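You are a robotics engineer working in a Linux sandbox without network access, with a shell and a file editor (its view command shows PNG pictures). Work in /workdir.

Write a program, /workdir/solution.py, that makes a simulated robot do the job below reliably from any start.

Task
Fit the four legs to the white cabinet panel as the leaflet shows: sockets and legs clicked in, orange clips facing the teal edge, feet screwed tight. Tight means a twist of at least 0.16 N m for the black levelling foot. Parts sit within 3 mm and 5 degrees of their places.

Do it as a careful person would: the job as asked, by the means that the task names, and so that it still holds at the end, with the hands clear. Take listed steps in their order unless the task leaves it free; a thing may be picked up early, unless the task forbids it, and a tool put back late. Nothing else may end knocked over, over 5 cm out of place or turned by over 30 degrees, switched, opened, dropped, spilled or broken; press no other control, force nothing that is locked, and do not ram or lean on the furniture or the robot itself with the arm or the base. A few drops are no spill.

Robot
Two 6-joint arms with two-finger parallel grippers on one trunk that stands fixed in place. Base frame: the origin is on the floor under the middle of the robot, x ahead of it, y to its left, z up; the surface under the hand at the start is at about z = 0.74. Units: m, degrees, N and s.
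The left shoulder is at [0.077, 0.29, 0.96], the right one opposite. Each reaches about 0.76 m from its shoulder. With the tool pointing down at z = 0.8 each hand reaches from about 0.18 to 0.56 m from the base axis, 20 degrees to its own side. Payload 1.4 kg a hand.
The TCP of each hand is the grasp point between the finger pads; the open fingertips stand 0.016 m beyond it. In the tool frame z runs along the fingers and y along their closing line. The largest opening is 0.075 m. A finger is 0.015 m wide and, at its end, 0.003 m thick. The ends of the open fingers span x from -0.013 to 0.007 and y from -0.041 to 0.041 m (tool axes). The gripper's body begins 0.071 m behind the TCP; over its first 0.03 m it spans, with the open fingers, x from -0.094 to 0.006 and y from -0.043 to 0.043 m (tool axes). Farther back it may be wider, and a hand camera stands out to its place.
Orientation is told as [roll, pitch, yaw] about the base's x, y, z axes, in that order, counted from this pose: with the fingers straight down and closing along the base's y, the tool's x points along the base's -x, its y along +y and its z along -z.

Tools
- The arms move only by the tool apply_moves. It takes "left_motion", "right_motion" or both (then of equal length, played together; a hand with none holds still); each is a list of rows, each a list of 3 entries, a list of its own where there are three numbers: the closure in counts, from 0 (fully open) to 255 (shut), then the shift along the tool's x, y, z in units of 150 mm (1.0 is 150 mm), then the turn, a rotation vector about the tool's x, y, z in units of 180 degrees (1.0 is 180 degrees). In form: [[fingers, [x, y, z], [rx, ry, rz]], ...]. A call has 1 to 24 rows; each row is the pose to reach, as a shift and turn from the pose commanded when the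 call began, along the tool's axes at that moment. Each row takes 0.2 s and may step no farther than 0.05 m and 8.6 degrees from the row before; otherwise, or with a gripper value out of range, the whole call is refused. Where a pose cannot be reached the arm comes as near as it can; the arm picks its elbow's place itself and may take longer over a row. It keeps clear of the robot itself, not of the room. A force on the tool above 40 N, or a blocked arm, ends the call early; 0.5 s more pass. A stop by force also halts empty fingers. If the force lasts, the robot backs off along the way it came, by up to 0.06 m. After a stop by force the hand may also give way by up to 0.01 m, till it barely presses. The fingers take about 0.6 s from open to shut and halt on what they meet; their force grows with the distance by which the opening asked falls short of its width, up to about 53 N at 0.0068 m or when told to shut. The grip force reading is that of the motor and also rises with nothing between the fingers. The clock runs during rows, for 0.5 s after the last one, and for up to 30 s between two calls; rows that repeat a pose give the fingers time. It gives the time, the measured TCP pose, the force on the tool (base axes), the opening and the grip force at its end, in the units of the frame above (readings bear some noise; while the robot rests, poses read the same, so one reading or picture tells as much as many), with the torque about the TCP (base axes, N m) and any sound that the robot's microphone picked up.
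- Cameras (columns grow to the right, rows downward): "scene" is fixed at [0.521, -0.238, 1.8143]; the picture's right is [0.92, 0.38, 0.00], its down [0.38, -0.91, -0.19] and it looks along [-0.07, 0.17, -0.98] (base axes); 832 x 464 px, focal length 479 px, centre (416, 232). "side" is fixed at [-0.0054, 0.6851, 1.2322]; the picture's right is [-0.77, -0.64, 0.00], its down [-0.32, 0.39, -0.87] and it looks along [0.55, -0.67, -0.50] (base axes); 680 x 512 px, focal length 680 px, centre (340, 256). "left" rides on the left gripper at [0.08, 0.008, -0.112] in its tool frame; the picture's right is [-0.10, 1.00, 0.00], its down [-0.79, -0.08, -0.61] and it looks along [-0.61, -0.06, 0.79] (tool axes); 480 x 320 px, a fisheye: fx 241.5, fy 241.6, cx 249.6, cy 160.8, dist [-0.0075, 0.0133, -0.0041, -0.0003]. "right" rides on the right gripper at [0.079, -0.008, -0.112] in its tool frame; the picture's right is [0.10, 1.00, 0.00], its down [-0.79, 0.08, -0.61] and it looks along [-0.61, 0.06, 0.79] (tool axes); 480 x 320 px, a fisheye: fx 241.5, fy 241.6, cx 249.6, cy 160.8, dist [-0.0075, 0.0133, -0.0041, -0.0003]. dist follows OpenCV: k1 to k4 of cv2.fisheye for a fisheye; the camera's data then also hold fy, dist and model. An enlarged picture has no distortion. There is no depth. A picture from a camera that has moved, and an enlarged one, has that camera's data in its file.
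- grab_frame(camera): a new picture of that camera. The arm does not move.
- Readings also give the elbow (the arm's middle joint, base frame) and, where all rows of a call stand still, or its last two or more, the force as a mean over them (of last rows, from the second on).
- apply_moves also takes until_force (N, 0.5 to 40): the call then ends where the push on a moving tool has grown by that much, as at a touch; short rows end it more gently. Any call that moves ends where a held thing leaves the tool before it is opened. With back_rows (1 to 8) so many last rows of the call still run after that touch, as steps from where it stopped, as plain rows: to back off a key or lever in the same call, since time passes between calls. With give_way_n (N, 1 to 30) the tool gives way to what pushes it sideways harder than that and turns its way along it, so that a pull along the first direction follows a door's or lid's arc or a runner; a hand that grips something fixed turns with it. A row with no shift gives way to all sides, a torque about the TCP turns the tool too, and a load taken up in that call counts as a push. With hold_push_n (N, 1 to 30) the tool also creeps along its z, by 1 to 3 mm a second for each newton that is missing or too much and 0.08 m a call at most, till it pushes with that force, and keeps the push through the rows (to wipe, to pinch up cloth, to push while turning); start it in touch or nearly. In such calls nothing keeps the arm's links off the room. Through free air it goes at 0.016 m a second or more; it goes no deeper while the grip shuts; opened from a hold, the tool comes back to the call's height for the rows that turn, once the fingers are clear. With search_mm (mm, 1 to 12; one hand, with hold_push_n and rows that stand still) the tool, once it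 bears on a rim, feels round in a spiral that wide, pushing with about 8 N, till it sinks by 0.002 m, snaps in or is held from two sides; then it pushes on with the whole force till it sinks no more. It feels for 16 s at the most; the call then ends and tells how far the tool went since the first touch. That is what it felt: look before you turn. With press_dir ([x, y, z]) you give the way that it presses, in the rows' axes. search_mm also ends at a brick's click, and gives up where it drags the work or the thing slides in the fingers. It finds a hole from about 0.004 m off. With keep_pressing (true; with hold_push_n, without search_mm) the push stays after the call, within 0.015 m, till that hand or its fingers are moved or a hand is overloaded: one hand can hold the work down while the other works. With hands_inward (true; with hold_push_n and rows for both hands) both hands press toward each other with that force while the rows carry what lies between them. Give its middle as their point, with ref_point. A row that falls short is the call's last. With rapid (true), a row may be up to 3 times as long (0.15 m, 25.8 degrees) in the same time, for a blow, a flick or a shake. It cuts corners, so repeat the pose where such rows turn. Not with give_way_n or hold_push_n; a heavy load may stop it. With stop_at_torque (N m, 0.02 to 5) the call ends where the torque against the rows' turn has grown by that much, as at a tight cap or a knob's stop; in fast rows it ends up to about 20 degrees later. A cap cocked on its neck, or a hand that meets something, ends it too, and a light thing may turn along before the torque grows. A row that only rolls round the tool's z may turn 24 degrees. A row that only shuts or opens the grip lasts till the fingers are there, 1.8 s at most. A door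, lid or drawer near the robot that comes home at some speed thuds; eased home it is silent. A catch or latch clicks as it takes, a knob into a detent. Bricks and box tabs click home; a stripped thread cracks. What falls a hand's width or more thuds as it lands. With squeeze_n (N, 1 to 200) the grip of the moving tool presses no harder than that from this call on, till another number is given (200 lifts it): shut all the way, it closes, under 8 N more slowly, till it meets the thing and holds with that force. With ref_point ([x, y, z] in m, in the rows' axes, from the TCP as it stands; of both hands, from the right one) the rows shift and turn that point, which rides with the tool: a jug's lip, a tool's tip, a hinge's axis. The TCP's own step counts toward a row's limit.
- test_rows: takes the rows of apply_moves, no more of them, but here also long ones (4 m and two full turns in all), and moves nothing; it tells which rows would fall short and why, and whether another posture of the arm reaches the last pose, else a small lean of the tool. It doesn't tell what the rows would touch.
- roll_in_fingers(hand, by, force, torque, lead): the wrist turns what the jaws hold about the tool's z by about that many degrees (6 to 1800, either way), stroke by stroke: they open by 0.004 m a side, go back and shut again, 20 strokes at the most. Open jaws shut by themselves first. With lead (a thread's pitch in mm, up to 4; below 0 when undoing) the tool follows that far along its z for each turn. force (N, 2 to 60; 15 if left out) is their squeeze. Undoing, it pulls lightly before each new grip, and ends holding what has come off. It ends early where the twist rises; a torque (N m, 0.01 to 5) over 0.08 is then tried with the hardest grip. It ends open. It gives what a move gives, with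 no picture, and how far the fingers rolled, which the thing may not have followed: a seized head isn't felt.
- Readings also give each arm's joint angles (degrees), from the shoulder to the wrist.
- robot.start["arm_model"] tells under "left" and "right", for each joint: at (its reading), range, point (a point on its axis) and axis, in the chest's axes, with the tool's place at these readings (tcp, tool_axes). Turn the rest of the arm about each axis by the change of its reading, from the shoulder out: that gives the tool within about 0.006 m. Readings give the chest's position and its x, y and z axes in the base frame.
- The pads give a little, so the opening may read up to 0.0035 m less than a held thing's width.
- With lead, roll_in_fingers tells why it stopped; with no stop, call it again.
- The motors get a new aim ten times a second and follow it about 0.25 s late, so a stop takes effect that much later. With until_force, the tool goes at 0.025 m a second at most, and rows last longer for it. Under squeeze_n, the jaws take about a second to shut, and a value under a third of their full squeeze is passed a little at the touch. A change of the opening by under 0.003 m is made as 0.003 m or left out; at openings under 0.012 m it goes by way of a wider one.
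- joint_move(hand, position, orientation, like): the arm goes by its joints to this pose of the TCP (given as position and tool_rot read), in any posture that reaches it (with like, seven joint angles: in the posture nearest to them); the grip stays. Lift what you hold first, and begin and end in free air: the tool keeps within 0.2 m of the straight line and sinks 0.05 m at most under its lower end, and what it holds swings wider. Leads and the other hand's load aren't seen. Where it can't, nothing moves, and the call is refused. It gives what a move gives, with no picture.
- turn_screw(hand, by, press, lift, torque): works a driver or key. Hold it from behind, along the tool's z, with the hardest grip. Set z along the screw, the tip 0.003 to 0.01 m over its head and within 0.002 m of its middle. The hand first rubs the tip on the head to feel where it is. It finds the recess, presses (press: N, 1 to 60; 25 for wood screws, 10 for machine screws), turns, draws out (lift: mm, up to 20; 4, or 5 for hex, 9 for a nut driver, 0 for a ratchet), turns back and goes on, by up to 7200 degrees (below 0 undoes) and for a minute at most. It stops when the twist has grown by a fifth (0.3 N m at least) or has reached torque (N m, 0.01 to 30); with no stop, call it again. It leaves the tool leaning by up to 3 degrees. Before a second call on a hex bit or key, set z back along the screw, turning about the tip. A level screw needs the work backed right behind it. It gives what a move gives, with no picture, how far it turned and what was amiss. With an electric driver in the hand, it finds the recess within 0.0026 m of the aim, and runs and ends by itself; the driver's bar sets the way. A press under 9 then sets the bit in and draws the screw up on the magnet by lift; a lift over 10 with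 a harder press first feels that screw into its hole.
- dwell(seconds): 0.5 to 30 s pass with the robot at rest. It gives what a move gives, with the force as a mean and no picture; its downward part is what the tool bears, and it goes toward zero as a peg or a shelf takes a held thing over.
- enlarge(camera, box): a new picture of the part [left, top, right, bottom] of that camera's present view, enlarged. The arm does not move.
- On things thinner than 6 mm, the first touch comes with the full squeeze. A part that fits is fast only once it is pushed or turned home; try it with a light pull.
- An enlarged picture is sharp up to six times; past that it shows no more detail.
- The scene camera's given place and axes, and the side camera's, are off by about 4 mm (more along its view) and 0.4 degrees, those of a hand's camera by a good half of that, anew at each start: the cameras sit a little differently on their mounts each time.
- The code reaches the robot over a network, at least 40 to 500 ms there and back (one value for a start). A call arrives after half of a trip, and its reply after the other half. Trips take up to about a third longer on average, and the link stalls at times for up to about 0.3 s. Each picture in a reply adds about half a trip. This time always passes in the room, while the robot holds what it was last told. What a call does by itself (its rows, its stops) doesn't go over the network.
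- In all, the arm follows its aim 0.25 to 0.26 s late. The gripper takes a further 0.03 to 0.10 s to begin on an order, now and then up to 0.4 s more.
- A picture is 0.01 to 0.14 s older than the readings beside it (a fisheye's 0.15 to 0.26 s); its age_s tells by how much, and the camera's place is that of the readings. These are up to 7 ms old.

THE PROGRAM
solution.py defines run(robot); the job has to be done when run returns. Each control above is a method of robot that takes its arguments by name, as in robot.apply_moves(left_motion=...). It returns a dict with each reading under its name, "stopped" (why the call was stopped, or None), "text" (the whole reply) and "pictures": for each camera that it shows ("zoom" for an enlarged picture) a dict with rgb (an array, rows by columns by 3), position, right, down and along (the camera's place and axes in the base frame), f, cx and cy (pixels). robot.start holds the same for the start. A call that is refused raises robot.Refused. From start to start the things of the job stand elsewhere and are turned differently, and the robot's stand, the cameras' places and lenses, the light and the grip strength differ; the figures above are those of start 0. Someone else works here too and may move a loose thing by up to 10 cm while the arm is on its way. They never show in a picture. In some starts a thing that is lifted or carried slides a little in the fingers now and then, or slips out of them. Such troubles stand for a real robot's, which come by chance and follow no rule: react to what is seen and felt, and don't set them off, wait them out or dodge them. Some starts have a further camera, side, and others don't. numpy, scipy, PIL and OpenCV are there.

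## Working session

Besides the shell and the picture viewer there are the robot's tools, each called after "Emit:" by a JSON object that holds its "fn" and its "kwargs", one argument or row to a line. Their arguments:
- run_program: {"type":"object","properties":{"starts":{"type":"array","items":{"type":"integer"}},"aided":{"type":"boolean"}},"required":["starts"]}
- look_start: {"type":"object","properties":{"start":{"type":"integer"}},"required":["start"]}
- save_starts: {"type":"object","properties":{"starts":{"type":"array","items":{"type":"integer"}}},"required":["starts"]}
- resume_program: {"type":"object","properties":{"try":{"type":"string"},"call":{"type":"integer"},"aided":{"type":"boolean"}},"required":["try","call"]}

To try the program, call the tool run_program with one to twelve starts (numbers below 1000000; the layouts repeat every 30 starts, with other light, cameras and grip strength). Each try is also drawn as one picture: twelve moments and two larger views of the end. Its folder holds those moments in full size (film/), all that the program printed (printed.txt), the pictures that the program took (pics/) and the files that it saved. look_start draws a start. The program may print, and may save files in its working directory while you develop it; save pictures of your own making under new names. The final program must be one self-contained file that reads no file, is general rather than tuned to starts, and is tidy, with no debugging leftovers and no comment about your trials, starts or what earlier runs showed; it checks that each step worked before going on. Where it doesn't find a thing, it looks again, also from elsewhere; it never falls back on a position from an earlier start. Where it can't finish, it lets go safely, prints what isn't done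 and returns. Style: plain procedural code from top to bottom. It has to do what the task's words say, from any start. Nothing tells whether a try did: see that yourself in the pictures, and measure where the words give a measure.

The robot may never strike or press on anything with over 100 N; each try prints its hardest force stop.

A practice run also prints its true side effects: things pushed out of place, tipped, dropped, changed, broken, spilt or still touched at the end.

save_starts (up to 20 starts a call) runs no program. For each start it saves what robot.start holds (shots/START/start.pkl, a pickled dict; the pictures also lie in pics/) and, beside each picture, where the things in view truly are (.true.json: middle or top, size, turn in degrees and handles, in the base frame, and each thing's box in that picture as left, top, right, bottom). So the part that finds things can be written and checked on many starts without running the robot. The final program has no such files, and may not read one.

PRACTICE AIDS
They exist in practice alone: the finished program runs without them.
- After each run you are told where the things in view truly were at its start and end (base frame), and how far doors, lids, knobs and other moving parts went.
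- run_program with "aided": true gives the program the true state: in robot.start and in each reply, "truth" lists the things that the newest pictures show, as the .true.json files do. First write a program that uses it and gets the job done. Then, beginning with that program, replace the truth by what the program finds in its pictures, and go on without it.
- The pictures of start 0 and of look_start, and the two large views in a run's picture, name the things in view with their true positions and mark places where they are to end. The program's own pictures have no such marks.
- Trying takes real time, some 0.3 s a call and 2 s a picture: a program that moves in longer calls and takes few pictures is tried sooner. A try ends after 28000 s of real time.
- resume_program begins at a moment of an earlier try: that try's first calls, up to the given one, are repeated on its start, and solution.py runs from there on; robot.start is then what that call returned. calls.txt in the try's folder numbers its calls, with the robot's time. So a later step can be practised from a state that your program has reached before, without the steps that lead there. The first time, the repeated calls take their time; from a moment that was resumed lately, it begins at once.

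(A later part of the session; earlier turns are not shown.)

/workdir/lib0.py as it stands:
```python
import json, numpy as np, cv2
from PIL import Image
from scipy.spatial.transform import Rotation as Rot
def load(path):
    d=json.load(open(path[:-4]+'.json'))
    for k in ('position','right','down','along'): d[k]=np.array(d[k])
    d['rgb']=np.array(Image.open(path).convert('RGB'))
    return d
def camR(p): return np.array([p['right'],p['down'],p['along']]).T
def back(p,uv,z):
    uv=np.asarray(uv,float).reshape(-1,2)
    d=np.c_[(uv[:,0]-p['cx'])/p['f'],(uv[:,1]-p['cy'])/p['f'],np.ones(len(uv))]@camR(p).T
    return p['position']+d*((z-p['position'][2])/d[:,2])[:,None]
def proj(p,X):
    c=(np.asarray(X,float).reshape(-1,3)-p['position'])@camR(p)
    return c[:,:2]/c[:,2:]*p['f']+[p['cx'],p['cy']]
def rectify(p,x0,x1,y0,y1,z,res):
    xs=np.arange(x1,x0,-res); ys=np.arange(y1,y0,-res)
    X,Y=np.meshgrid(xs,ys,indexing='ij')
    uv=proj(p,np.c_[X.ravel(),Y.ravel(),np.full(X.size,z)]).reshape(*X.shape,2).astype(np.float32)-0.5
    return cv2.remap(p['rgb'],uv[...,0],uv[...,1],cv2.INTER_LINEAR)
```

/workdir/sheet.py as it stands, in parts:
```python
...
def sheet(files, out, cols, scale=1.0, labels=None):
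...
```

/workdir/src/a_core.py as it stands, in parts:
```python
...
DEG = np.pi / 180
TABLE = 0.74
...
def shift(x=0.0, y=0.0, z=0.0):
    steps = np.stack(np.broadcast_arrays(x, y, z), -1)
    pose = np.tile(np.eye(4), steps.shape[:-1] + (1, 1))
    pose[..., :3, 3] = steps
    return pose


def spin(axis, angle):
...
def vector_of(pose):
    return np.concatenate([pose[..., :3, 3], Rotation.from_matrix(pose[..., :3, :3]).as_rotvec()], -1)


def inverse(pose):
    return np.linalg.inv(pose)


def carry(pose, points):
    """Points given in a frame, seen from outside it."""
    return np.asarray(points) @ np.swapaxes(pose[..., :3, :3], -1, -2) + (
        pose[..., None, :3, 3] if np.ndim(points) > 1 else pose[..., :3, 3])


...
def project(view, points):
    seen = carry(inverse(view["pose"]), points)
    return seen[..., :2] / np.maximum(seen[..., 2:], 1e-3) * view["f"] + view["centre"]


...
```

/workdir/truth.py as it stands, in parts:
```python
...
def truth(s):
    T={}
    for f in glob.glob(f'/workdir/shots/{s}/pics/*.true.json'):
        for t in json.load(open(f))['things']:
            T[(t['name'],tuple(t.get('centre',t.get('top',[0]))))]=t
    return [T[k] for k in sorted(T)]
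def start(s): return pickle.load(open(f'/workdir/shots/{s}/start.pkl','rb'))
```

```bash
cd /workdir; cat src/b_shapes.py; cat src/c_vision.py
```

```text
# ---------------------------------------------------------------- shapes

# Tubes round the z axis: inner radius, outer radius, bottom, top. Boxes: two opposite corners.
TUBES = {
    "socket": [(0, 0.0073, 0, 0.012), (0, 0.028, 0.012, 0.016), (0.0175, 0.022, 0.016, 0.040)],
    "leg": [(0, 0.016, 0, 0.064), (0, 0.0155, 0.064, 0.100)],
    "clip": [(0.0168, 0.022, 0, 0.016)],
    "foot": [(0.0168, 0.021, 0, 0.024), (0, 0.0278, 0.024, 0.034)],
    "shoulder": [(0, 0.05, -0.1, 0.06)],
}
BOXES = {
    "clip": [((0.021, -0.006, 0, 0.036, 0.006, 0.016)), ((0.036, -0.022, 0, 0.040, 0.022, 0.016))],
    "panel": [(-0.12, -0.15, -0.018, 0.126, 0.15, 0)],
    "rack": [(-0.032, -0.078, -0.016, 0.032, 0.078, 0)],
    "beam": [(-0.08, -0.43, 0.80, 0.165, 0.43, 0.872)],
    "table": [(-2, -2, -1, 2, 2, 0)],
    "wall": [(-0.45, 0, -0.5, 1, 1, 0.185)],
}
HEIGHT = {"socket": 0.040, "leg": 0.100, "clip": 0.016, "foot": 0.034}
# The tilts at which a part can come to rest.
RESTS = {"socket": (0, 29, 104, 180), "leg": (90, 0), "clip": (0,), "foot": (0, 74, 180)}
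# The panel's frame lies in the middle of its white top, with x toward the teal edge.
PANEL_TOP = TABLE + 0.018
HOLES = np.array([(x, y, 0) for x in (-0.075, 0.075) for y in (-0.105, 0.105)])
# Corners of a finger in the tool frame: x, z and its thickness there.
FINGER = ((0.008, 0.018, 0.003), (-0.009, 0.018, 0.003), (0.008, -0.072, 0.024), (-0.094, -0.052, 0.024))


def circle(radius, z, count):
    angles = np.arange(count) * 2 * np.pi / count
    return np.stack([radius * np.cos(angles), radius * np.sin(angles), np.full(count, z)], -1)


def box_corners(box):
    return np.array([(box[i], box[j], box[k]) for i in (0, 3) for j in (1, 4) for k in (2, 5)])


def hull_points(kind, count=12):
    """Points that span a thing."""
    rings = [circle(outer, z, count) for _, outer, *ends in TUBES.get(kind, []) for z in ends]
    return np.concatenate(rings + [box_corners(box) for box in BOXES.get(kind, [])])


def middle(kind, pose):
    return carry(pose, (0, 0, HEIGHT[kind] / 2))


def distance(kind, points):
    """How far points in a thing's own frame lie outside it; bores count as filled."""
    radius, z = np.hypot(points[..., 0], points[..., 1]), points[..., 2]
    excesses = [np.stack([radius - outer, np.maximum(low - z, z - high)], -1)
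                for _, outer, low, high in TUBES.get(kind, [])]
    excesses += [np.maximum(np.array(box[:3]) - points, points - box[3:]) for box in BOXES.get(kind, [])]
    return np.min([length(np.maximum(excess, 0)) + np.minimum(excess.max(-1), 0) for excess in excesses], 0)


def first_hit(kind, eye, rays):
    """How far unit rays from the eye go till they meet a thing, in its own frame."""
    rays = np.where(np.abs(rays) < 1e-9, 1e-9, rays)
    flat = (rays[:, :2] ** 2).sum(1)
    nearest = -rays[:, :2] @ eye[:2] / flat
    passing = eye[:2] @ eye[:2] - nearest**2 * flat
    hits = []
    for inner, outer, low, high in TUBES.get(kind, []):
        bore, body = (np.sqrt(np.maximum(radius**2 - passing, 0) / flat) for radius in (inner, outer - 5e-5))
        ends = (np.array([[low + 5e-5], [high - 5e-5]]) - eye[2]) / rays[:, 2]
        enter, leave = np.maximum(ends.min(0), nearest - body), np.minimum(ends.max(0), nearest + body)
        enter = np.where(np.abs(enter - nearest) < bore, nearest + bore, enter)
        hits.append(np.where(enter < leave, enter, np.inf))
    for box in BOXES.get(kind, []):
        ends = (np.reshape(box, (2, 1, 3)) + [[[5e-5]], [[-5e-5]]] - eye) / rays
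        enter, leave = ends.min(0).max(1), ends.max(0).min(1)
        hits.append(np.where(enter < leave, enter, np.inf))
    return np.min(hits, 0)


def lines(ends, spacing):
    """Points and directions along straight edges."""
    points, ways = [], []
    for start, end in np.array(ends, float).reshape(-1, 2, 3):
        count = max(int(length(end - start) / spacing), 1)
        points.append(start + (end - start) * (np.arange(count)[:, None] + 0.5) / count)
        ways.append(np.tile(unit(end - start), (count, 1)))
    return points, ways


def edges(kind, eye, spacing):
    """Points and directions along a thing's sharp edges and, as seen from the eye, its round sides."""
    if kind == "panel":
        corners = [(-0.12, -0.15, 0), (0.12, -0.15, 0), (0.12, 0.15, 0), (-0.12, 0.15, 0)]
        points, ways = lines([(corners[k - 1], corners[k]) for k in range(4)], spacing)
        ring = circle(0.0077, 0, 20)
        return points + [hole + ring for hole in HOLES], ways + [unit(np.cross(ring, UP))] * 4
    ends, rings = [], []
    for inner, outer, low, high in TUBES.get(kind, []):
        rings += [circle(radius, z, int(2 * np.pi * radius / spacing))
                  for radius in (inner, outer) for z in (low, high) if radius]
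        for side in (-1, 1):
            angle = np.arctan2(eye[1], eye[0]) + side * np.arccos(outer / max(length(eye[:2]), outer))
            ends += [(outer * np.cos(angle), outer * np.sin(angle), z) for z in (low, high)]
    for box in BOXES.get(kind, []):
        corners = box_corners(box)
        ends += [corners[n] for k in range(8) for bit in (1, 2, 4) if not k & bit for n in (k, k + bit)]
    points, ways = lines(ends, spacing)
    return points + rings, ways + [unit(np.cross(UP, ring)) for ring in rings]


# ---------------------------------------------------------------- fitting shapes to pictures

def tones(view, kind):
    """Two images: one that is higher on this kind of thing than around it, and the brightness."""
    key = kind if kind in ("panel", "clip") else "grey"
    if key not in view:
        red, green, blue = cv2.split(cv2.GaussianBlur(view["rgb"], (0, 0), 0.7) + 25)
        likeness = {"panel": 0.7 * blue + 0.3 * red, "clip": (red / green) ** 1.5, "grey": blue / red**2}[key]
        view[key] = np.log(likeness), 2.5 * np.log(red + green + blue)
    return view[key]


def hide(view, things):
    """Leave out of later fits the parts of the picture that these things cover."""
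    outlines = view["hidden"] + [project(view, carry(thing["pose"], hull_points(thing["kind"]) * 1.04))
                                 for thing in things if carry(inverse(view["pose"]), thing["pose"][:3, 3])[2] > 0.05]
    mask = np.zeros(view["rgb"].shape[:2], np.uint8)
    for outline in outlines:
        cv2.fillConvexPoly(mask, cv2.convexHull(np.clip(outline, -3000, 3000).astype(np.int32)), 1)
    view["open"] = 1 - cv2.dilate(mask, np.ones((5, 5))).astype(np.float32)
    view["open"][[0, 1, -2, -1]] = view["open"][:, [0, 1, -2, -1]] = 0


def pixel_size(view, point):
    return length(point - view["pose"][:3, 3]) / view["f"]


def visible_edges(view, kind, pose, spacing):
    """Edge points in view, their pixels, the normals there (outward on the outline) and which are outline."""
    eye = carry(inverse(pose), view["pose"][:3, 3])
    points, ways = map(np.concatenate, edges(kind, eye, spacing))
    rays = unit(points - eye)
    across = np.cross(rays, ways)
    keep, across = length(across) > 0.2, unit(across)
    outer = np.ones(len(points), bool)
    if kind != "panel":
        def free(offset):
            return np.isinf(first_hit(kind, eye, unit(points + offset * across - eye)))
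        near = 3.5 * pixel_size(view, pose[:3, 3])
        ahead, behind = free(0.0002), free(-0.0002)
        outer = ahead != behind
        keep &= (first_hit(kind, eye, rays) > length(points - eye) - 0.0005) & (outer | ~(free(near) | free(-near)))
        across[behind] *= -1
    world = carry(pose, points[keep])
    pixels = project(view, world)
    normals = unit(project(view, carry(pose, (points + 1e-4 * ways)[keep])) - pixels)[:, ::-1] * (1, -1)
    outward = project(view, carry(pose, (points + 1e-4 * across)[keep])) - pixels
    normals *= np.sign((normals * outward).sum(1))[:, None]
    shown = carry(inverse(view["pose"]), world)[:, 2] > 0.03
    return world[shown], pixels[shown], normals[shown], outer[keep][shown]


def edge_steps(view, kind, pixels, normals, outer, half):
    """The step in tone across each edge point, at several places of each."""
    steps = [sample(image, pixels - half * normals[:, None]) - sample(image, pixels + half * normals[:, None])
             for image in tones(view, kind)]
    return np.where(outer[:, None], steps[0], np.abs(steps[1])) * sample(view["open"], pixels)


def rough_match(view, kind, pose, reach):
    """Slide a thing level within reach to where the picture bears it out best. Returns the pose and its merit."""
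    _, pixels, normals, outer = visible_edges(view, kind, pose, 0.005)
    if len(pixels) < 8:
        return pose, 0.0
    grid = np.arange(-reach, reach + 1e-6, 0.002)
    slides = np.stack(np.meshgrid(grid, grid, [0.0]), -1).reshape(-1, 3)
    centre = middle(kind, pose)
    moved = pixels[:, None] + project(view, centre + slides) - project(view, centre)
    steps = edge_steps(view, kind, moved, normals, outer, max(0.0016 / pixel_size(view, centre), 1.3))
    merits = (np.clip(steps / 0.35, -0.3, 1) - 0.3).sum(0)
    return shift(*slides[merits.argmax()]) @ pose, merits.max()


def fit(view, kind, pose, spread, reaches, axes=np.eye(3)):
    """Refine a pose on the picture's edges, searching ever nearer (reaches, in m).

    The spread tells how far it may be off in shift and turn, along these axes. Returns the pose, the
    share of the visible outline that was found, how much that is, a merit, and the pose's information.
    """
    centre = pose[:3, 3] if kind == "panel" else middle(kind, pose)
    size, frame = pixel_size(view, centre), shift(*centre)
    frame[:3, :3] = axes
    start, change, prior = inverse(frame) @ pose, np.zeros(6), np.diag(1 / np.square(spread))
    result = {"kind": kind, "pose": pose, "share": 0.0, "found": 0.0, "merit": -1.0}
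    for reach in reaches:
        reach = max(reach / size, 2.0)
        points, pixels, normals, outer = visible_edges(view, kind, pose, 0.004 if kind == "panel" else 0.002)
        if len(points) < 8:
            return result
        offsets = np.arange(-np.ceil(reach), np.ceil(reach) + 0.1, 0.5)
        places = pixels[:, None] + offsets[:, None] * normals[:, None]
        steps = np.maximum(edge_steps(view, kind, places, normals, outer, 1.0), 0)
        best = (np.sqrt(steps) * np.exp(-0.5 * (offsets / reach) ** 2)).argmax(1)
        around = np.clip(best[:, None] + np.arange(-3, 4), 0, len(offsets) - 1)
        peaks = np.take_along_axis(steps, around, 1)
        strength = peaks.max(1)
        peaks = np.maximum(peaks - 0.5 * strength[:, None], 0) + 1e-9
        misses = (peaks * offsets[around]).sum(1) / peaks.sum(1)
        shown = sample(view["open"], pixels[:, None])[:, 0] > 0.99
        trust = np.clip(strength / 0.12 - 0.5, 0, 1) * np.where(outer, 1, 0.3) * shown
        slopes = np.stack([((project(view, points + 1e-5 * axis) - pixels) * normals).sum(1) / 1e-5
                           for axis in axes.T], 1)
        slopes = np.hstack([slopes, np.cross(carry(inverse(frame), points) - change[:3], slopes)])
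        step = np.zeros(6)
        for scale in (reach, reach / 2, reach / 3, reach / 4):
            weights = trust / (scale**2 + (misses - slopes @ step) ** 2)
            information = slopes.T * weights @ slopes / 3
            step = np.linalg.solve(information + prior, slopes.T * weights @ misses / 3 - prior @ change)
        change = change + step
        pose = frame @ pose_of(change) @ start
        found = trust * (np.abs(misses - slopes @ step) < max(0.0005 / size, 0.8))
    outline = max((outer & shown).sum(), 1)
    merit = (found[outer].sum() - 0.5 * outline + (found / 0.3 - 0.45)[~outer & shown].sum() * 0.5)
    return {"kind": kind, "pose": pose, "share": found[outer].sum() / outline, "found": found[outer].sum(),
            "merit": merit, "information": information}


# ---------------------------------------------------------------- finding things

def support(point):
    """The height of what lies under a point: the panel, a rack or the table."""
    for thing in JOB["fixtures"] + [JOB["panel"]]:
        local = carry(inverse(thing["pose"]), point) * (1, 1, 0)
        if thing["kind"] in ("panel", "rack") and distance(thing["kind"], local) <= 0:
            return thing["pose"][2, 3], thing["kind"]
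    return TABLE, "table"


def resting(kind, point, tilt, azimuth):
    """The pose of a part that rests at that tilt with its middle over the point."""
    pose = spin("z", azimuth) @ spin("y", tilt * DEG) @ shift(z=-HEIGHT[kind] / 2)
    height, under = support(point)
    sunk = 0.012 if (kind, tilt, under) == ("socket", 0, "rack") else 0
    return shift(point[0], point[1], height - sunk - carry(pose, hull_points(kind))[:, 2].min()) @ pose


def on_ray(view, pixel, z):
    """The point at height z that shows at this pixel."""
    ray = view["pose"][:3, :3] @ np.append((pixel - view["centre"]) / view["f"], 1)
    return view["pose"][:3, 3] + ray * (z - view["pose"][2, 3]) / min(ray[2], -1e-3)


def thread_first(view, leg):
    """Turn a leg's pose end for end if the ridges show on its other end."""
    eye = carry(inverse(leg), view["pose"][:3, 3])
    around, z = np.meshgrid(np.arctan2(eye[1], eye[0]) + np.linspace(-0.8, 0.8, 7), np.linspace(0.003, 0.031, 57),
                            indexing="ij")
    ridges = []
    for offset in (0, 0.066):
        pixels = project(view, carry(leg, np.stack([0.0155 * np.cos(around), 0.0155 * np.sin(around), z + offset], -1)))
        shades = np.diff(sample(tones(view, "leg")[1], pixels)) * sample(view["open"], pixels)[:, 1:]
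        ridges.append(np.abs(shades @ (np.hanning(56) * np.exp(2j * np.pi * z[0, 1:] / 0.004))).mean())
    return leg @ shift(z=0.1) @ spin("y", np.pi) if ridges[0] > ridges[1] else leg


def match(view, kind, point, reach, spread):
    """The best fit of a part of this kind near the point, resting in any way."""
    trials = []
    for tilt in RESTS[kind]:
        turns = 24 if kind == "clip" else 1 if tilt % 180 == 0 else 18 if kind == "leg" else 12
        for azimuth in np.arange(turns) * (np.pi if kind == "leg" else 2 * np.pi) / turns:
            height = middle(kind, resting(kind, point, tilt, azimuth))[2]
            pose = resting(kind, on_ray(view, project(view, point), height), tilt, azimuth)
            trials.append((*rough_match(view, kind, pose, reach), tilt))
    trials.sort(key=lambda trial: -trial[1])
    tilts = [trial[2] for trial in trials]
    best = [trial[0] for k, trial in enumerate(trials) if k < 2 or tilts.index(trial[2]) == k and k < 12]
    part = max((fit(view, kind, pose, spread, (0.004, 0.003, 0.002, 0.001, 0.001)) for pose in best),
               key=lambda part: part["merit"])
    if kind == "leg":
        part["pose"] = thread_first(view, part["pose"])
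    return part


def blobs(view, mask, smallest, largest):
    """Points on the table where the mask is thickest, within these radii."""
    depth = cv2.distanceTransform(mask.astype(np.uint8), cv2.DIST_L2, 5)
    points = []
    while len(points) < 60:
        row, column = np.unravel_index(depth.argmax(), depth.shape)
        point = on_ray(view, np.array([column, row]) + 0.5, TABLE + 0.018)
        radius = depth[row, column]
        if radius < max(smallest / pixel_size(view, point), 2):
            break
        if radius * pixel_size(view, point) < largest:
            points.append(point)
        cv2.circle(depth, (int(column), int(row)), int(1.6 * radius) + 1, 0, -1)
    return points


def parts_in(view, known, spread):
    """The loose parts in a picture, beside those known already."""
    red, green, blue = cv2.split(np.log(cv2.GaussianBlur(view["rgb"], (0, 0), 1.2) + 10))
    wood = np.percentile(red - blue, 75)
    is_wood = np.abs(red - blue - wood) < 0.1
    grey = (red - blue < wood - 0.28) & (red < np.median(red[is_wood]) + 0.1) & (green - red < 0.2)
    orange = (red - green > np.median((red - green)[is_wood]) + 0.35).astype(np.uint8)
    for contour in cv2.findContours(orange, cv2.RETR_EXTERNAL, cv2.CHAIN_APPROX_SIMPLE)[0]:
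        cv2.drawContours(orange, [contour], 0, 1, -1)
    hide(view, known)
    found = []
    for kinds, mask in ((("clip",), orange), (("socket", "foot", "leg"), grey)):
        for point in blobs(view, mask * view["open"], 0.012, 0.036):
            if not on_table(point) or any(distance(part["kind"], carry(inverse(part["pose"]), point)) < 0.006
                                          for part in found):
                continue
            part = max((match(view, kind, point, 0.034 if kind == "leg" else 0.012, spread) for kind in kinds),
                       key=lambda part: part["merit"])
            if part["share"] > 0.6 and part["found"] > 45:
                found.append(part)
    return found


GRID = 0.004


def from_above(view, z):
    """The picture laid on the level z: rows run along x from 0, columns along y from -0.7."""
    x, y = np.meshgrid(np.arange(0, 1.2, GRID), np.arange(-0.7, 0.7, GRID), indexing="ij")
    pixels = project(view, np.stack([x, y, np.full_like(x, z)], -1))
    return np.log(sample(view["rgb"], pixels) + 10), within(view, pixels)


def best_rectangle(likeness, size):
    """Centre, turn and contrast of the rectangle that stands out most in a picture from above."""
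    span = int(np.hypot(*size) / GRID / 2) + 7
    x, y = np.meshgrid(*[np.arange(-span, span + 1) * GRID] * 2, indexing="ij")
    best = (-1.0, None)
    for turn in np.arange(0, 180, 3) * DEG:
        out = np.maximum(np.abs(x * np.cos(turn) + y * np.sin(turn)) - size[0] / 2,
                         np.abs(y * np.cos(turn) - x * np.sin(turn)) - size[1] / 2)
        inside, rim = (out < 0) & (out > -0.03), (out > 0) & (out < 0.02)
        contrast = cv2.filter2D(likeness, -1, (inside / inside.sum() - rim / rim.sum()).astype(np.float32))
        row, column = np.unravel_index(contrast.argmax(), contrast.shape)
        if contrast[row, column] > best[0]:
            best = contrast[row, column], shift(row * GRID, column * GRID - 0.7) @ spin("z", turn)
    return best


def cells(points):
    """Row and column of points in a picture from above."""
    return np.round((points[..., :2] + (0, 0.7)) / GRID).astype(np.int32)
```

```bash
cd /workdir; cat exp.py; echo ------; cat t2.py; echo ------; cat sheet.py truth.py
```

```text
import pickle
FINGER = ((0.008, 0.018, 0.003), (-0.009, 0.018, 0.003), (0.008, -0.072, 0.024), (-0.094, -0.052, 0.024))
def run(robot):
    JOB.update(robot=robot,readings=robot.start,snaps=0,scene_lift=0.0); out={'truth':robot.start['truth'],'views':[],'tiles':[]}
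    for hand in HANDS:
        p=robot.start['pictures'][hand]
        ARM[hand]={'errors':np.zeros(24),'fingers':0,'camera':inverse(read_pose(hand))@camera_pose(p),'lens':np.array([p['f'],p['cx'],p['cy']])}
    park={h:np.array([s*80,-10,105,80,0,0])*DEG for h,s in zip(HANDS,(1,-1))}
    for hand in HANDS: joint_move(hand,park[hand])
    def small(v): return dict(v,rgb=v['rgb'].astype(np.uint8))
    whole=scene_view(); out['whole']=small(whole); out['ARM']=ARM
    k=min(6,(whole['pose'][2,3]-TABLE)/whole['f']/0.001); w,h=832/k,464/k
    X,Y=np.meshgrid(np.arange(0.14,0.85,0.02),np.arange(-0.56,0.57,0.02)); px=project(whole,np.c_[X.ravel(),Y.ravel(),X.ravel()*0+TABLE]); px=px[within(whole,px)]
    lo,hi=px.min(0),px.max(0); n=np.ceil((hi-lo)/[w,h]).astype(int)
    for x in np.linspace(lo[0],max(hi[0]-w,lo[0]),n[0]):
        for y in np.linspace(lo[1],max(hi[1]-h,lo[1]),n[1]):
            if ((px>[x,y])&(px<[x+w,y+h])).all(1).any(): out['tiles'].append(small(scene_view([x,y,min(x+w,832),min(y+h,464)])))
    T=ask('grab_frame',camera='scene')['truth']; out['truth']=T
    pn=[t for t in T if 'panel' in t['name']][0]; c=np.array(pn['centre']); c[2]=0.758
    corners=carry(shift(*c)@spin('z',pn['yaw']*DEG),[(x,y,0) for x in (-.15,.15) for y in (-.123,.123)])
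    rng=np.random.default_rng(0)
    for hand in HANDS:
        N=6000; tool=shift(*(c+rng.uniform([-0.2,-0.35,0.13],[0.08,0.35,0.24],(N,3))).T)@pointing(rng.uniform(-np.pi,np.pi,N),rng.uniform(-25,45,N)*DEG)
        q=motor_angles(hand,tool); px=fisheye_pixels(hand,tool,corners)
        ok=(slack(q)>5*DEG)&((px>(80,20))&(px<(420,230))).all((1,2))&(tool[:,0,3]>0.27)&(tool[:,1,3]*SHOULDER[hand][1]>-0.04)&(carry(tool,(0.086,0,-0.117))[:,2]>0.93)
        q=q[ok]; chosen=[q[np.argmin(length(q-np.median(q,0)))]]
        while len(chosen)<8: chosen.append(q[np.argmax(np.min([length(q-c_) for c_ in chosen],0))])
        set_fingers(hand,0)
        for q in chosen:
            joint_move(hand,q); drive(hand,[q],rest=0)
            out['views'].append((hand,read_angles(hand),small(hand_view(hand,corners,25))))
        set_fingers(hand,0.07)
        for t in [t for t in T if any(w in t['name'] for w in ('leg','foot','clip')) and t['centre'][1]*SHOULDER[hand][1]>0]:
            e=np.array(t['centre']); N=3000; tool=shift(*(e+rng.uniform([-0.08,-0.04,0.09],[0.04,0.04,0.15],(N,3))).T)@pointing(rng.uniform(-np.pi,np.pi,N),rng.uniform(-25,50,N)*DEG)
            q=motor_angles(hand,tool); box=e+np.array([(x,y,z) for x in(-.05,.05) for y in(-.05,.05) for z in(-.02,.02)]); px=fisheye_pixels(hand,tool,box)
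            ok=(slack(q)>3*DEG)&((px>(120,10))&(px<(380,190))).all((1,2))&(tool[:,0,3]>0.27)&(tool[:,1,3]>-0.36)&(tool[:,0,3]<c[0]+0.15)&(carry(tool,(0.086,0,-0.117))[:,2]>0.93)
            if not ok.any(): continue
            q=q[ok][0]; up=read_angles(hand)-[0,0.25,0,0,0,0]; drive(hand,[up,q-[0,0.25,0,0,0,0],q],rest=2); v=small(hand_view(hand,box,20))
            out.setdefault('parts',[]).append((hand,read_angles(hand),v,t))
        drive(hand,[read_angles(hand)-[0,0.3,0,0,0,0]])
        joint_move(hand,park[hand])
    pickle.dump(out,open('data.pkl','wb'))
------
import pickle,glob,sys,time
from sheet import sheet
for f in ('a_core','b_shapes','c_vision'): exec(open(f'src/{f}.py').read())
def big(v): return dict(v,rgb=v['rgb'].astype(np.float32))
ims=[]
for f in sorted(glob.glob('runs/01[89]*/data.pkl')):
    D=pickle.load(open(f,'rb')); v=big(D['whole'])
    im,ok=from_above(v,TABLE); ims.append(np.clip(np.exp(im)-10,0,255).astype(np.uint8)[::-1,::-1]*ok[::-1,::-1,None])
sheet(ims,'v/a.png',5,0.9)
------
import sys
from PIL import Image, ImageDraw
def sheet(files, out, cols, scale=1.0, labels=None):
    ims=[Image.open(f).convert('RGB') if isinstance(f,str) else Image.fromarray(f) for f in files]
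    w=int(max(i.width for i in ims)*scale); h=int(max(i.height for i in ims)*scale)
    rows=(len(ims)+cols-1)//cols
    S=Image.new('RGB',(w*cols,h*rows))
    for k,i in enumerate(ims):
        i=i.resize((int(i.width*scale),int(i.height*scale)),Image.LANCZOS)
        d=ImageDraw.Draw(i); t=labels[k] if labels else (files[k][-40:] if isinstance(files[k],str) else str(k))
        d.rectangle((0,0,6*len(t)+4,12),fill=(0,0,0)); d.text((2,0),t,fill=(255,255,0))
        S.paste(i,((k%cols)*w,(k//cols)*h))
    S.save(out)
if __name__=='__main__':
    sheet(sys.argv[4:],sys.argv[1],int(sys.argv[2]),float(sys.argv[3]))
import json,glob,pickle
import numpy as np
def truth(s):
    T={}
    for f in glob.glob(f'/workdir/shots/{s}/pics/*.true.json'):
        for t in json.load(open(f))['things']:
            T[(t['name'],tuple(t.get('centre',t.get('top',[0]))))]=t
    return [T[k] for k in sorted(T)]
def start(s): return pickle.load(open(f'/workdir/shots/{s}/start.pkl','rb'))
```

```bash
cd /workdir; python t2.py; ls shots | wc -l; ls shots/0 shots/0/pics; python -c "
import pickle
D=pickle.load(open('runs/019_start34/data.pkl','rb'))
for t in D['truth']: print(t)
print(len(D['tiles']),D['tiles'][0]['rgb'].shape, D['views'][0][2]['rgb'].shape, len(D['parts']))
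"
```

```text
30
shots/0:
pics
start.pkl

shots/0/pics:
000_left.json
000_left.png
000_left.true.json
000_right.json
000_right.png
000_right.true.json
000_scene.json
000_scene.png
000_scene.true.json
000_side.json
000_side.png
000_side.true.json
{'name': 'white cabinet panel', 'centre': [0.491, 0.014, 0.749], 'size': [0.3, 0.246, 0.018], 'yaw': -86.0, 'tilt': 0, 'foot_top_z': [0.74, 0.758]}
{'name': 'orange plinth clip', 'centre': [0.639, 0.359, 0.748], 'size': [0.044, 0.062, 0.016], 'yaw': -4.0, 'tilt': 0, 'foot_top_z': [0.74, 0.756]}
{'name': 'orange plinth clip', 'centre': [0.593, -0.327, 0.748], 'size': [0.044, 0.062, 0.016], 'yaw': -122.0, 'tilt': 0, 'foot_top_z': [0.74, 0.756]}
{'name': 'black leg socket', 'centre': [0.372, 0.219, 0.76], 'size': [0.056, 0.056, 0.04], 'yaw': 88.0, 'tilt': 29, 'foot_top_z': [0.727, 0.793]}
{'name': 'grey cabinet leg', 'centre': [0.526, 0.304, 0.756], 'size': [0.032, 0.032, 0.1], 'yaw': 80.0, 'tilt': 90, 'foot_top_z': [0.74, 0.772]}
{'name': 'black levelling foot', 'centre': [0.343, 0.321, 0.757], 'size': [0.056, 0.056, 0.034], 'yaw': -106.0, 'tilt': 0, 'foot_top_z': [0.74, 0.774]}
{'name': 'black leg socket', 'centre': [0.461, -0.2, 0.764], 'size': [0.056, 0.056, 0.04], 'yaw': -87.0, 'tilt': 0, 'foot_top_z': [0.744, 0.784]}
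{'name': 'grey cabinet leg', 'centre': [0.34, -0.228, 0.756], 'size': [0.032, 0.032, 0.1], 'yaw': 106.0, 'tilt': 90, 'foot_top_z': [0.74, 0.772]}
{'name': 'black levelling foot', 'centre': [0.302, -0.326, 0.757], 'size': [0.056, 0.056, 0.034], 'yaw': -78.0, 'tilt': 0, 'foot_top_z': [0.74, 0.774]}
{'name': 'black leg socket', 'centre': [0.53, 0.235, 0.764], 'size': [0.056, 0.056, 0.04], 'yaw': -87.0, 'tilt': 0, 'foot_top_z': [0.744, 0.784]}
{'name': 'grey cabinet leg', 'centre': [0.292, 0.049, 0.756], 'size': [0.032, 0.032, 0.1], 'yaw': 40.0, 'tilt': 90, 'foot_top_z': [0.74, 0.772]}
{'name': 'black levelling foot', 'centre': [0.442, 0.383, 0.757], 'size': [0.056, 0.056, 0.034], 'yaw': -144.0, 'tilt': 0, 'foot_top_z': [0.74, 0.774]}
{'name': 'black leg socket', 'centre': [0.647, -0.227, 0.76], 'size': [0.056, 0.056, 0.04], 'yaw': -162.0, 'tilt': 0, 'foot_top_z': [0.74, 0.78]}
{'name': 'grey cabinet leg', 'centre': [0.473, -0.297, 0.756], 'size': [0.032, 0.032, 0.1], 'yaw': 46.0, 'tilt': 90, 'foot_top_z': [0.74, 0.772]}
{'name': 'black levelling foot', 'centre': [0.293, -0.137, 0.757], 'size': [0.056, 0.056, 0.034], 'yaw': 69.0, 'tilt': 0, 'foot_top_z': [0.74, 0.774]}
{'name': 'shelf pin box', 'centre': [0.324, -0.618, 0.903], 'size': [0.06, 0.045, 0.03], 'yaw': -86.0, 'tilt': 0, 'foot_top_z': [0.888, 0.918]}
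3 (464, 832, 3) (480, 480, 3) 14
```

View /workdir/v/a.png

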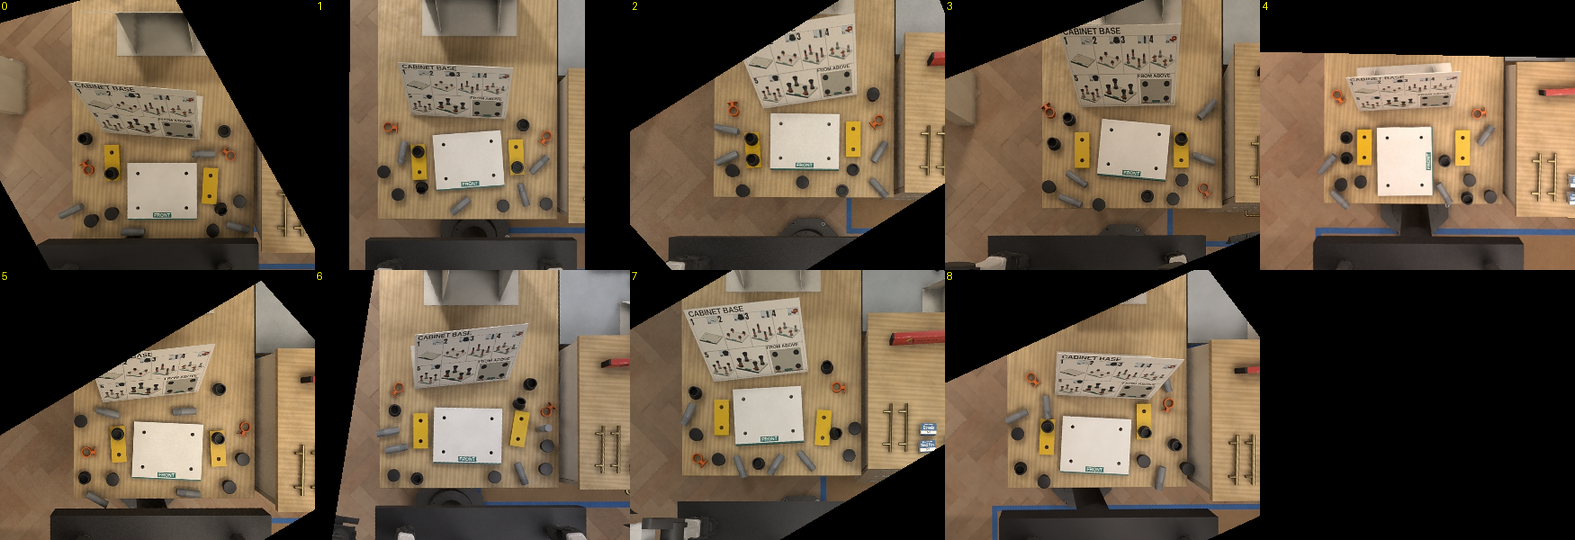

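View /workdir/start0/pics/000_side.png

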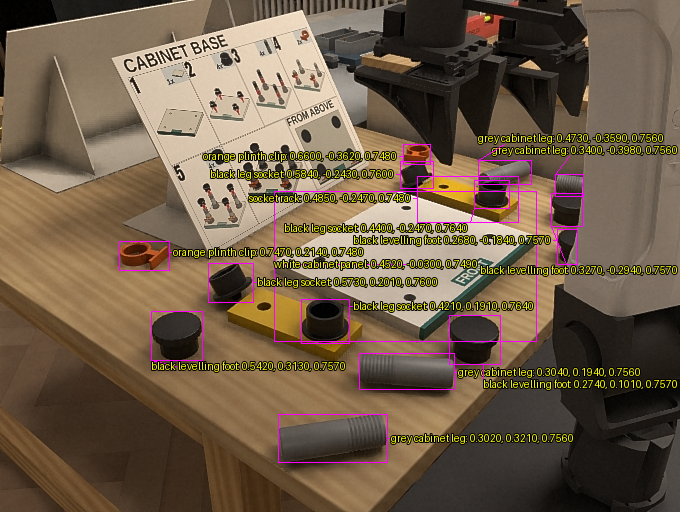

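```bash
cd /workdir; cat > t3.py <<'E'
import pickle,glob,sys,time
from sheet import sheet
for f in ('a_core','b_shapes','c_vision'): exec(open(f'src/{f}.py').read())
ims=[]
for s in (37,34,49,53):
    D=pickle.load(open(glob.glob(f'runs/01[89]_start{s}/data.pkl')[0],'rb')); ims.append(D['whole']['rgb'])
sheet(ims,'v/a.png',2,1.0)
E
python t3.py; python -c "
from truth import *
import collections
c=collections.Counter()
for s in range(30):
    for t in truth(s): c[(t['name'],tuple(t.get('size',[])))]+=1
for k,v in c.most_common(40): print(k,v)
"
```

```text
('black leg socket', (0.056, 0.056, 0.04)) 120
('black levelling foot', (0.056, 0.056, 0.034)) 120
('grey cabinet leg', (0.032, 0.032, 0.1)) 120
('orange plinth clip', (0.044, 0.062, 0.016)) 60
('white cabinet panel', (0.3, 0.246, 0.018)) 30
('socket rack', (0.064, 0.156, 0.016)) 21
('shelf pin box', (0.06, 0.045, 0.03)) 5
('bar handle', (0.036, 0.196, 0.013)) 4
```

View /workdir/v/a.png

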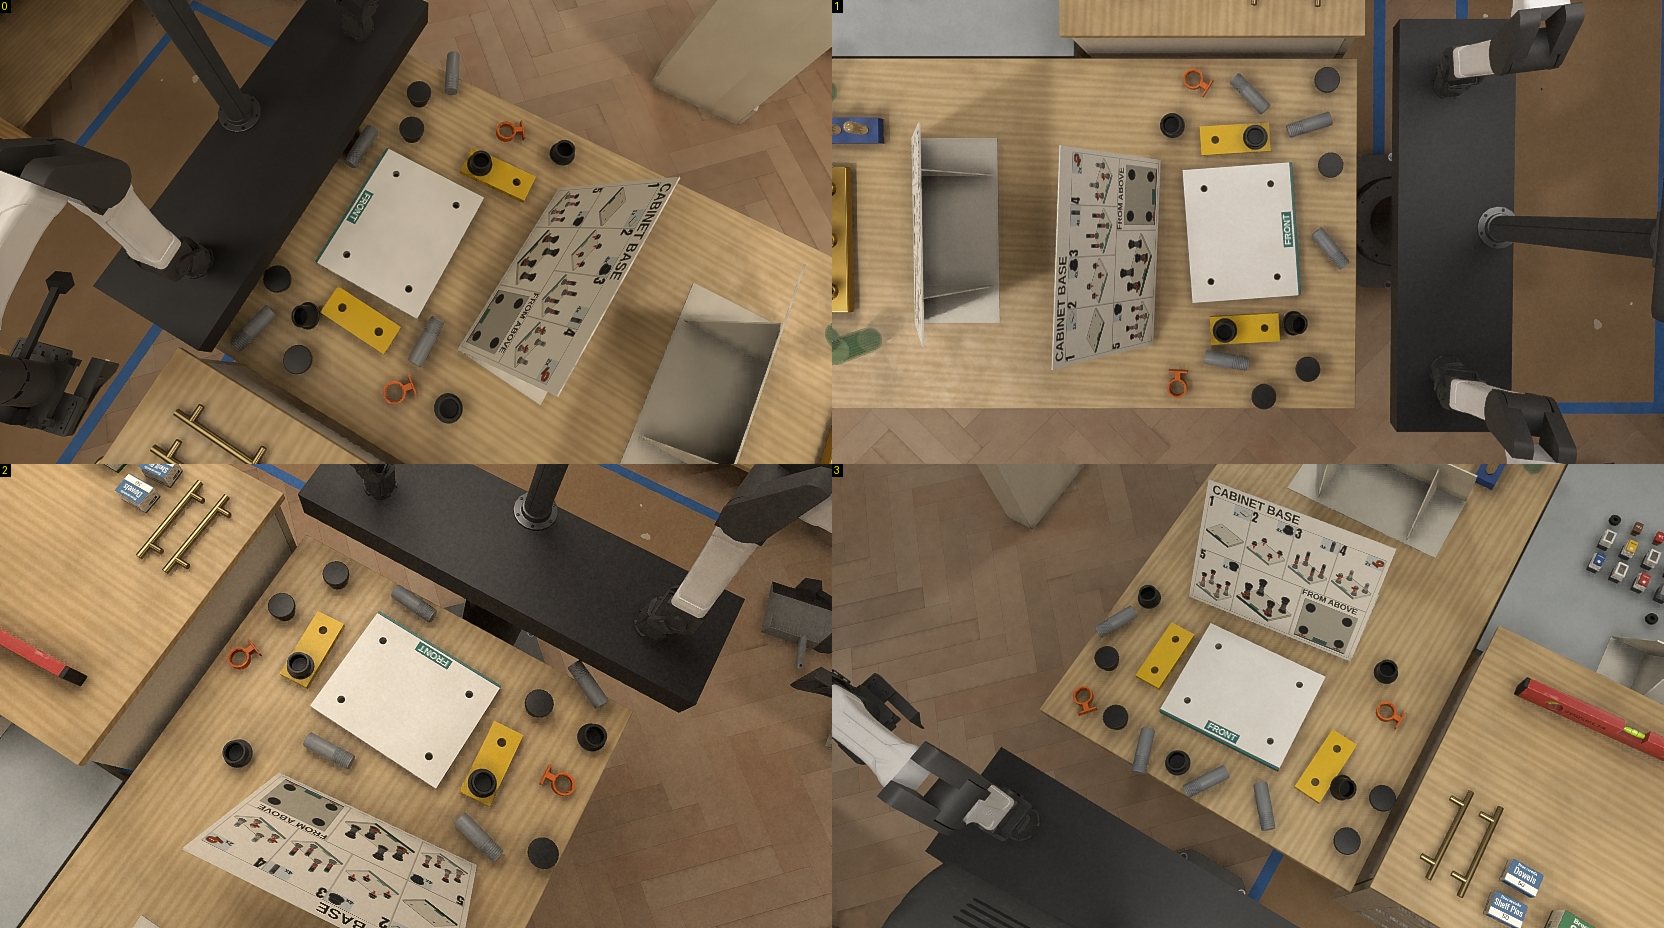

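```bash
cd /workdir; cat > t3.py <<'E'
import pickle,glob,sys,time
from sheet import sheet
for f in ('a_core','b_shapes','c_vision'): exec(open(f'src/{f}.py').read())
C={37:[(560,190),(459,349),(679,179),(556,396)],34:[(321,338),(328,160),(221,369),(228,146)],53:[(357,133),(518,195),(379,16),(563,85)]}
for s,px in C.items():
    D=pickle.load(open(glob.glob(f'runs/01[89]_start{s}/data.pkl')[0],'rb')); v=D['whole']
    def pts(p): return carry(shift(p[0],p[1],TABLE+0.002)@spin('z',p[2])@spin('y',p[3]),[(0,p[4]/2,0),(0,-p[4]/2,0),(0,p[4]/2,p[5]),(0,-p[4]/2,p[5])])
    r=least_squares(lambda p:(project(v,pts(p))-px).ravel(),[0.7,0,0,0.5,0.4,0.3]); print(s,np.round(r.x,3),r.x[3]/DEG,np.abs(r.fun).max())
E
python t3.py
```

```text
37 [ 0.596  0.021 -0.085  0.522  0.423  0.3  ] 29.890643198483012 0.6837662822403558
34 [ 0.679  0.055 -0.042  0.432  0.405  0.33 ] 24.772308523032972 0.9376768829681339
53 [0.725 0.116 0.112 0.564 0.417 0.293] 32.28992984861846 0.8365984885820126
```

```bash
cd /workdir; cat > t3.py <<'E'
import pickle,glob,sys,time
from sheet import sheet
for f in ('a_core','b_shapes','c_vision'): exec(open(f'src/{f}.py').read())
np.set_printoptions(precision=4,suppress=True)
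for s in (37,34,49,53,59):
    D=pickle.load(open(glob.glob(f'runs/01[89]_start{s}/data.pkl')[0],'rb')); v=D['whole']
    print(s,v['pose'][:3,3],v['f'],v['centre'],len(D['tiles']))
    for t in D['tiles'][:2]: print('  ',vector_of(inverse(v['pose'])@t['pose']),t['f'],t['centre'],t['rgb'].shape)
E
python t3.py; python - <<'E'
from truth import *
import numpy as np
for s in range(30):
    p=start(s)['pictures']['scene']; print(s,np.round(p['position'],2),round(p['f']),end=' | ')
E
sed -n 1,12p runs/009_start0/calls.txt | cut -c1-200; cat pnp0.py | head -5
```

```text
37 [ 0.5362 -0.2923  1.7962] 503.7 [416. 232.] 6
   [ 0. -0.  0.  0.  0.  0.] 1055.6 [503.  478.2] (464, 832, 3)
   [ 0. -0.  0.  0.  0.  0.] 1055.6 [503. 231.] (464, 832, 3)
34 [ 0.4737 -0.0396  2.1902] 637.4 [416. 232.] 3
   [ 0.  0. -0. -0. -0. -0.] 1449.0 [375.1 518.4] (464, 832, 3)
   [ 0.  0. -0. -0. -0. -0.] 1449.0 [375.1 232. ] (464, 832, 3)
49 [0.6227 0.1139 1.7883] 525.4 [416. 232.] 4
   [ 0. -0.  0. -0. -0. -0.] 1048.2 [686.4 401.6] (464, 832, 3)
   [ 0. -0.  0. -0. -0. -0.] 1046.2 [685.8   6. ] (464, 832, 3)
53 [ 0.1246 -0.1768  2.1203] 637.4 [416. 232.] 4
   [ 0.  0.  0. -0.  0.  0.] 1381.1 [608.8 394.5] (464, 832, 3)
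   [ 0.  0.  0. -0.  0.  0.] 1381.1 [608.8 -34.5] (464, 832, 3)
59 [0.6982 0.2276 1.7938] 476.0 [416. 232.] 6
   [-0.  0.  0.  0.  0.  0.] 1051.7 [765.1 444.1] (464, 832, 3)
   [-0.  0.  0.  0.  0.  0.] 1051.7 [765.1 201.1] (464, 832, 3)
0 [ 0.52 -0.24  1.81] 479 | 1 [ 0.16 -0.21  1.83] 506 | 2 [0.43 0.23 2.17] 620 | 3 [0.62 0.24 2.14] 637 | 4 [0.19 0.29 1.78] 614 | 5 [ 0.3  -0.25  1.85] 558 | 6 [0.56 0.3  1.79] 450 | 7 [ 0.29 -0.42  2.13] 568 | 8 [0.33 0.14 1.88] 470 | 9 [0.28 0.01 1.91] 441 | 10 [0.56 0.3  2.13] 637 | 11 [ 0.19 -0.07  1.83] 445 | 12 [ 0.15 -0.16  1.83] 431 | 13 [ 0.08 -0.14  2.22] 637 | 14 [ 0.1  -0.26  2.15] 599 | 15 [ 0.7  -0.23  1.77] 534 | 16 [0.25 0.22 1.83] 597 | 17 [ 0.23 -0.27  1.77] 459 | 18 [0.31 0.18 1.83] 527 | 19 [0.53 0.14 2.17] 637 | 20 [ 0.13 -0.27  2.17] 637 | 21 [ 0.52 -0.2   1.88] 513 | 22 [ 0.24 -0.04  1.87] 458 | 23 [0.69 0.01 1.8 ] 431 | 24 [0.16 0.52 2.13] 614 | 25 [0.27 0.4  2.16] 637 | 26 [0.35 0.16 1.86] 374 | 27 [ 0.48 -0.22  1.83] 449 | 28 [0.25 0.25 1.82] 555 | 29 [0.1  0.22 1.81] 443 | 1 1.5 s joint_move
2 2.7 s joint_move
3 3.8 s apply_moves
4 4.8 s apply_moves
5 5.9 s apply_moves
6 7.4 s apply_moves
7 8.4 s apply_moves
8 9.5 s apply_moves
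9 10.6 s apply_moves
10 12.3 s apply_moves
11 13.9 s apply_moves
12 15.4 s apply_moves
import glob,pickle,sys
from lib0 import *
from scipy.optimize import least_squares
def panel_model(c,yaw):
    # white centre c; local x = toward the back
```

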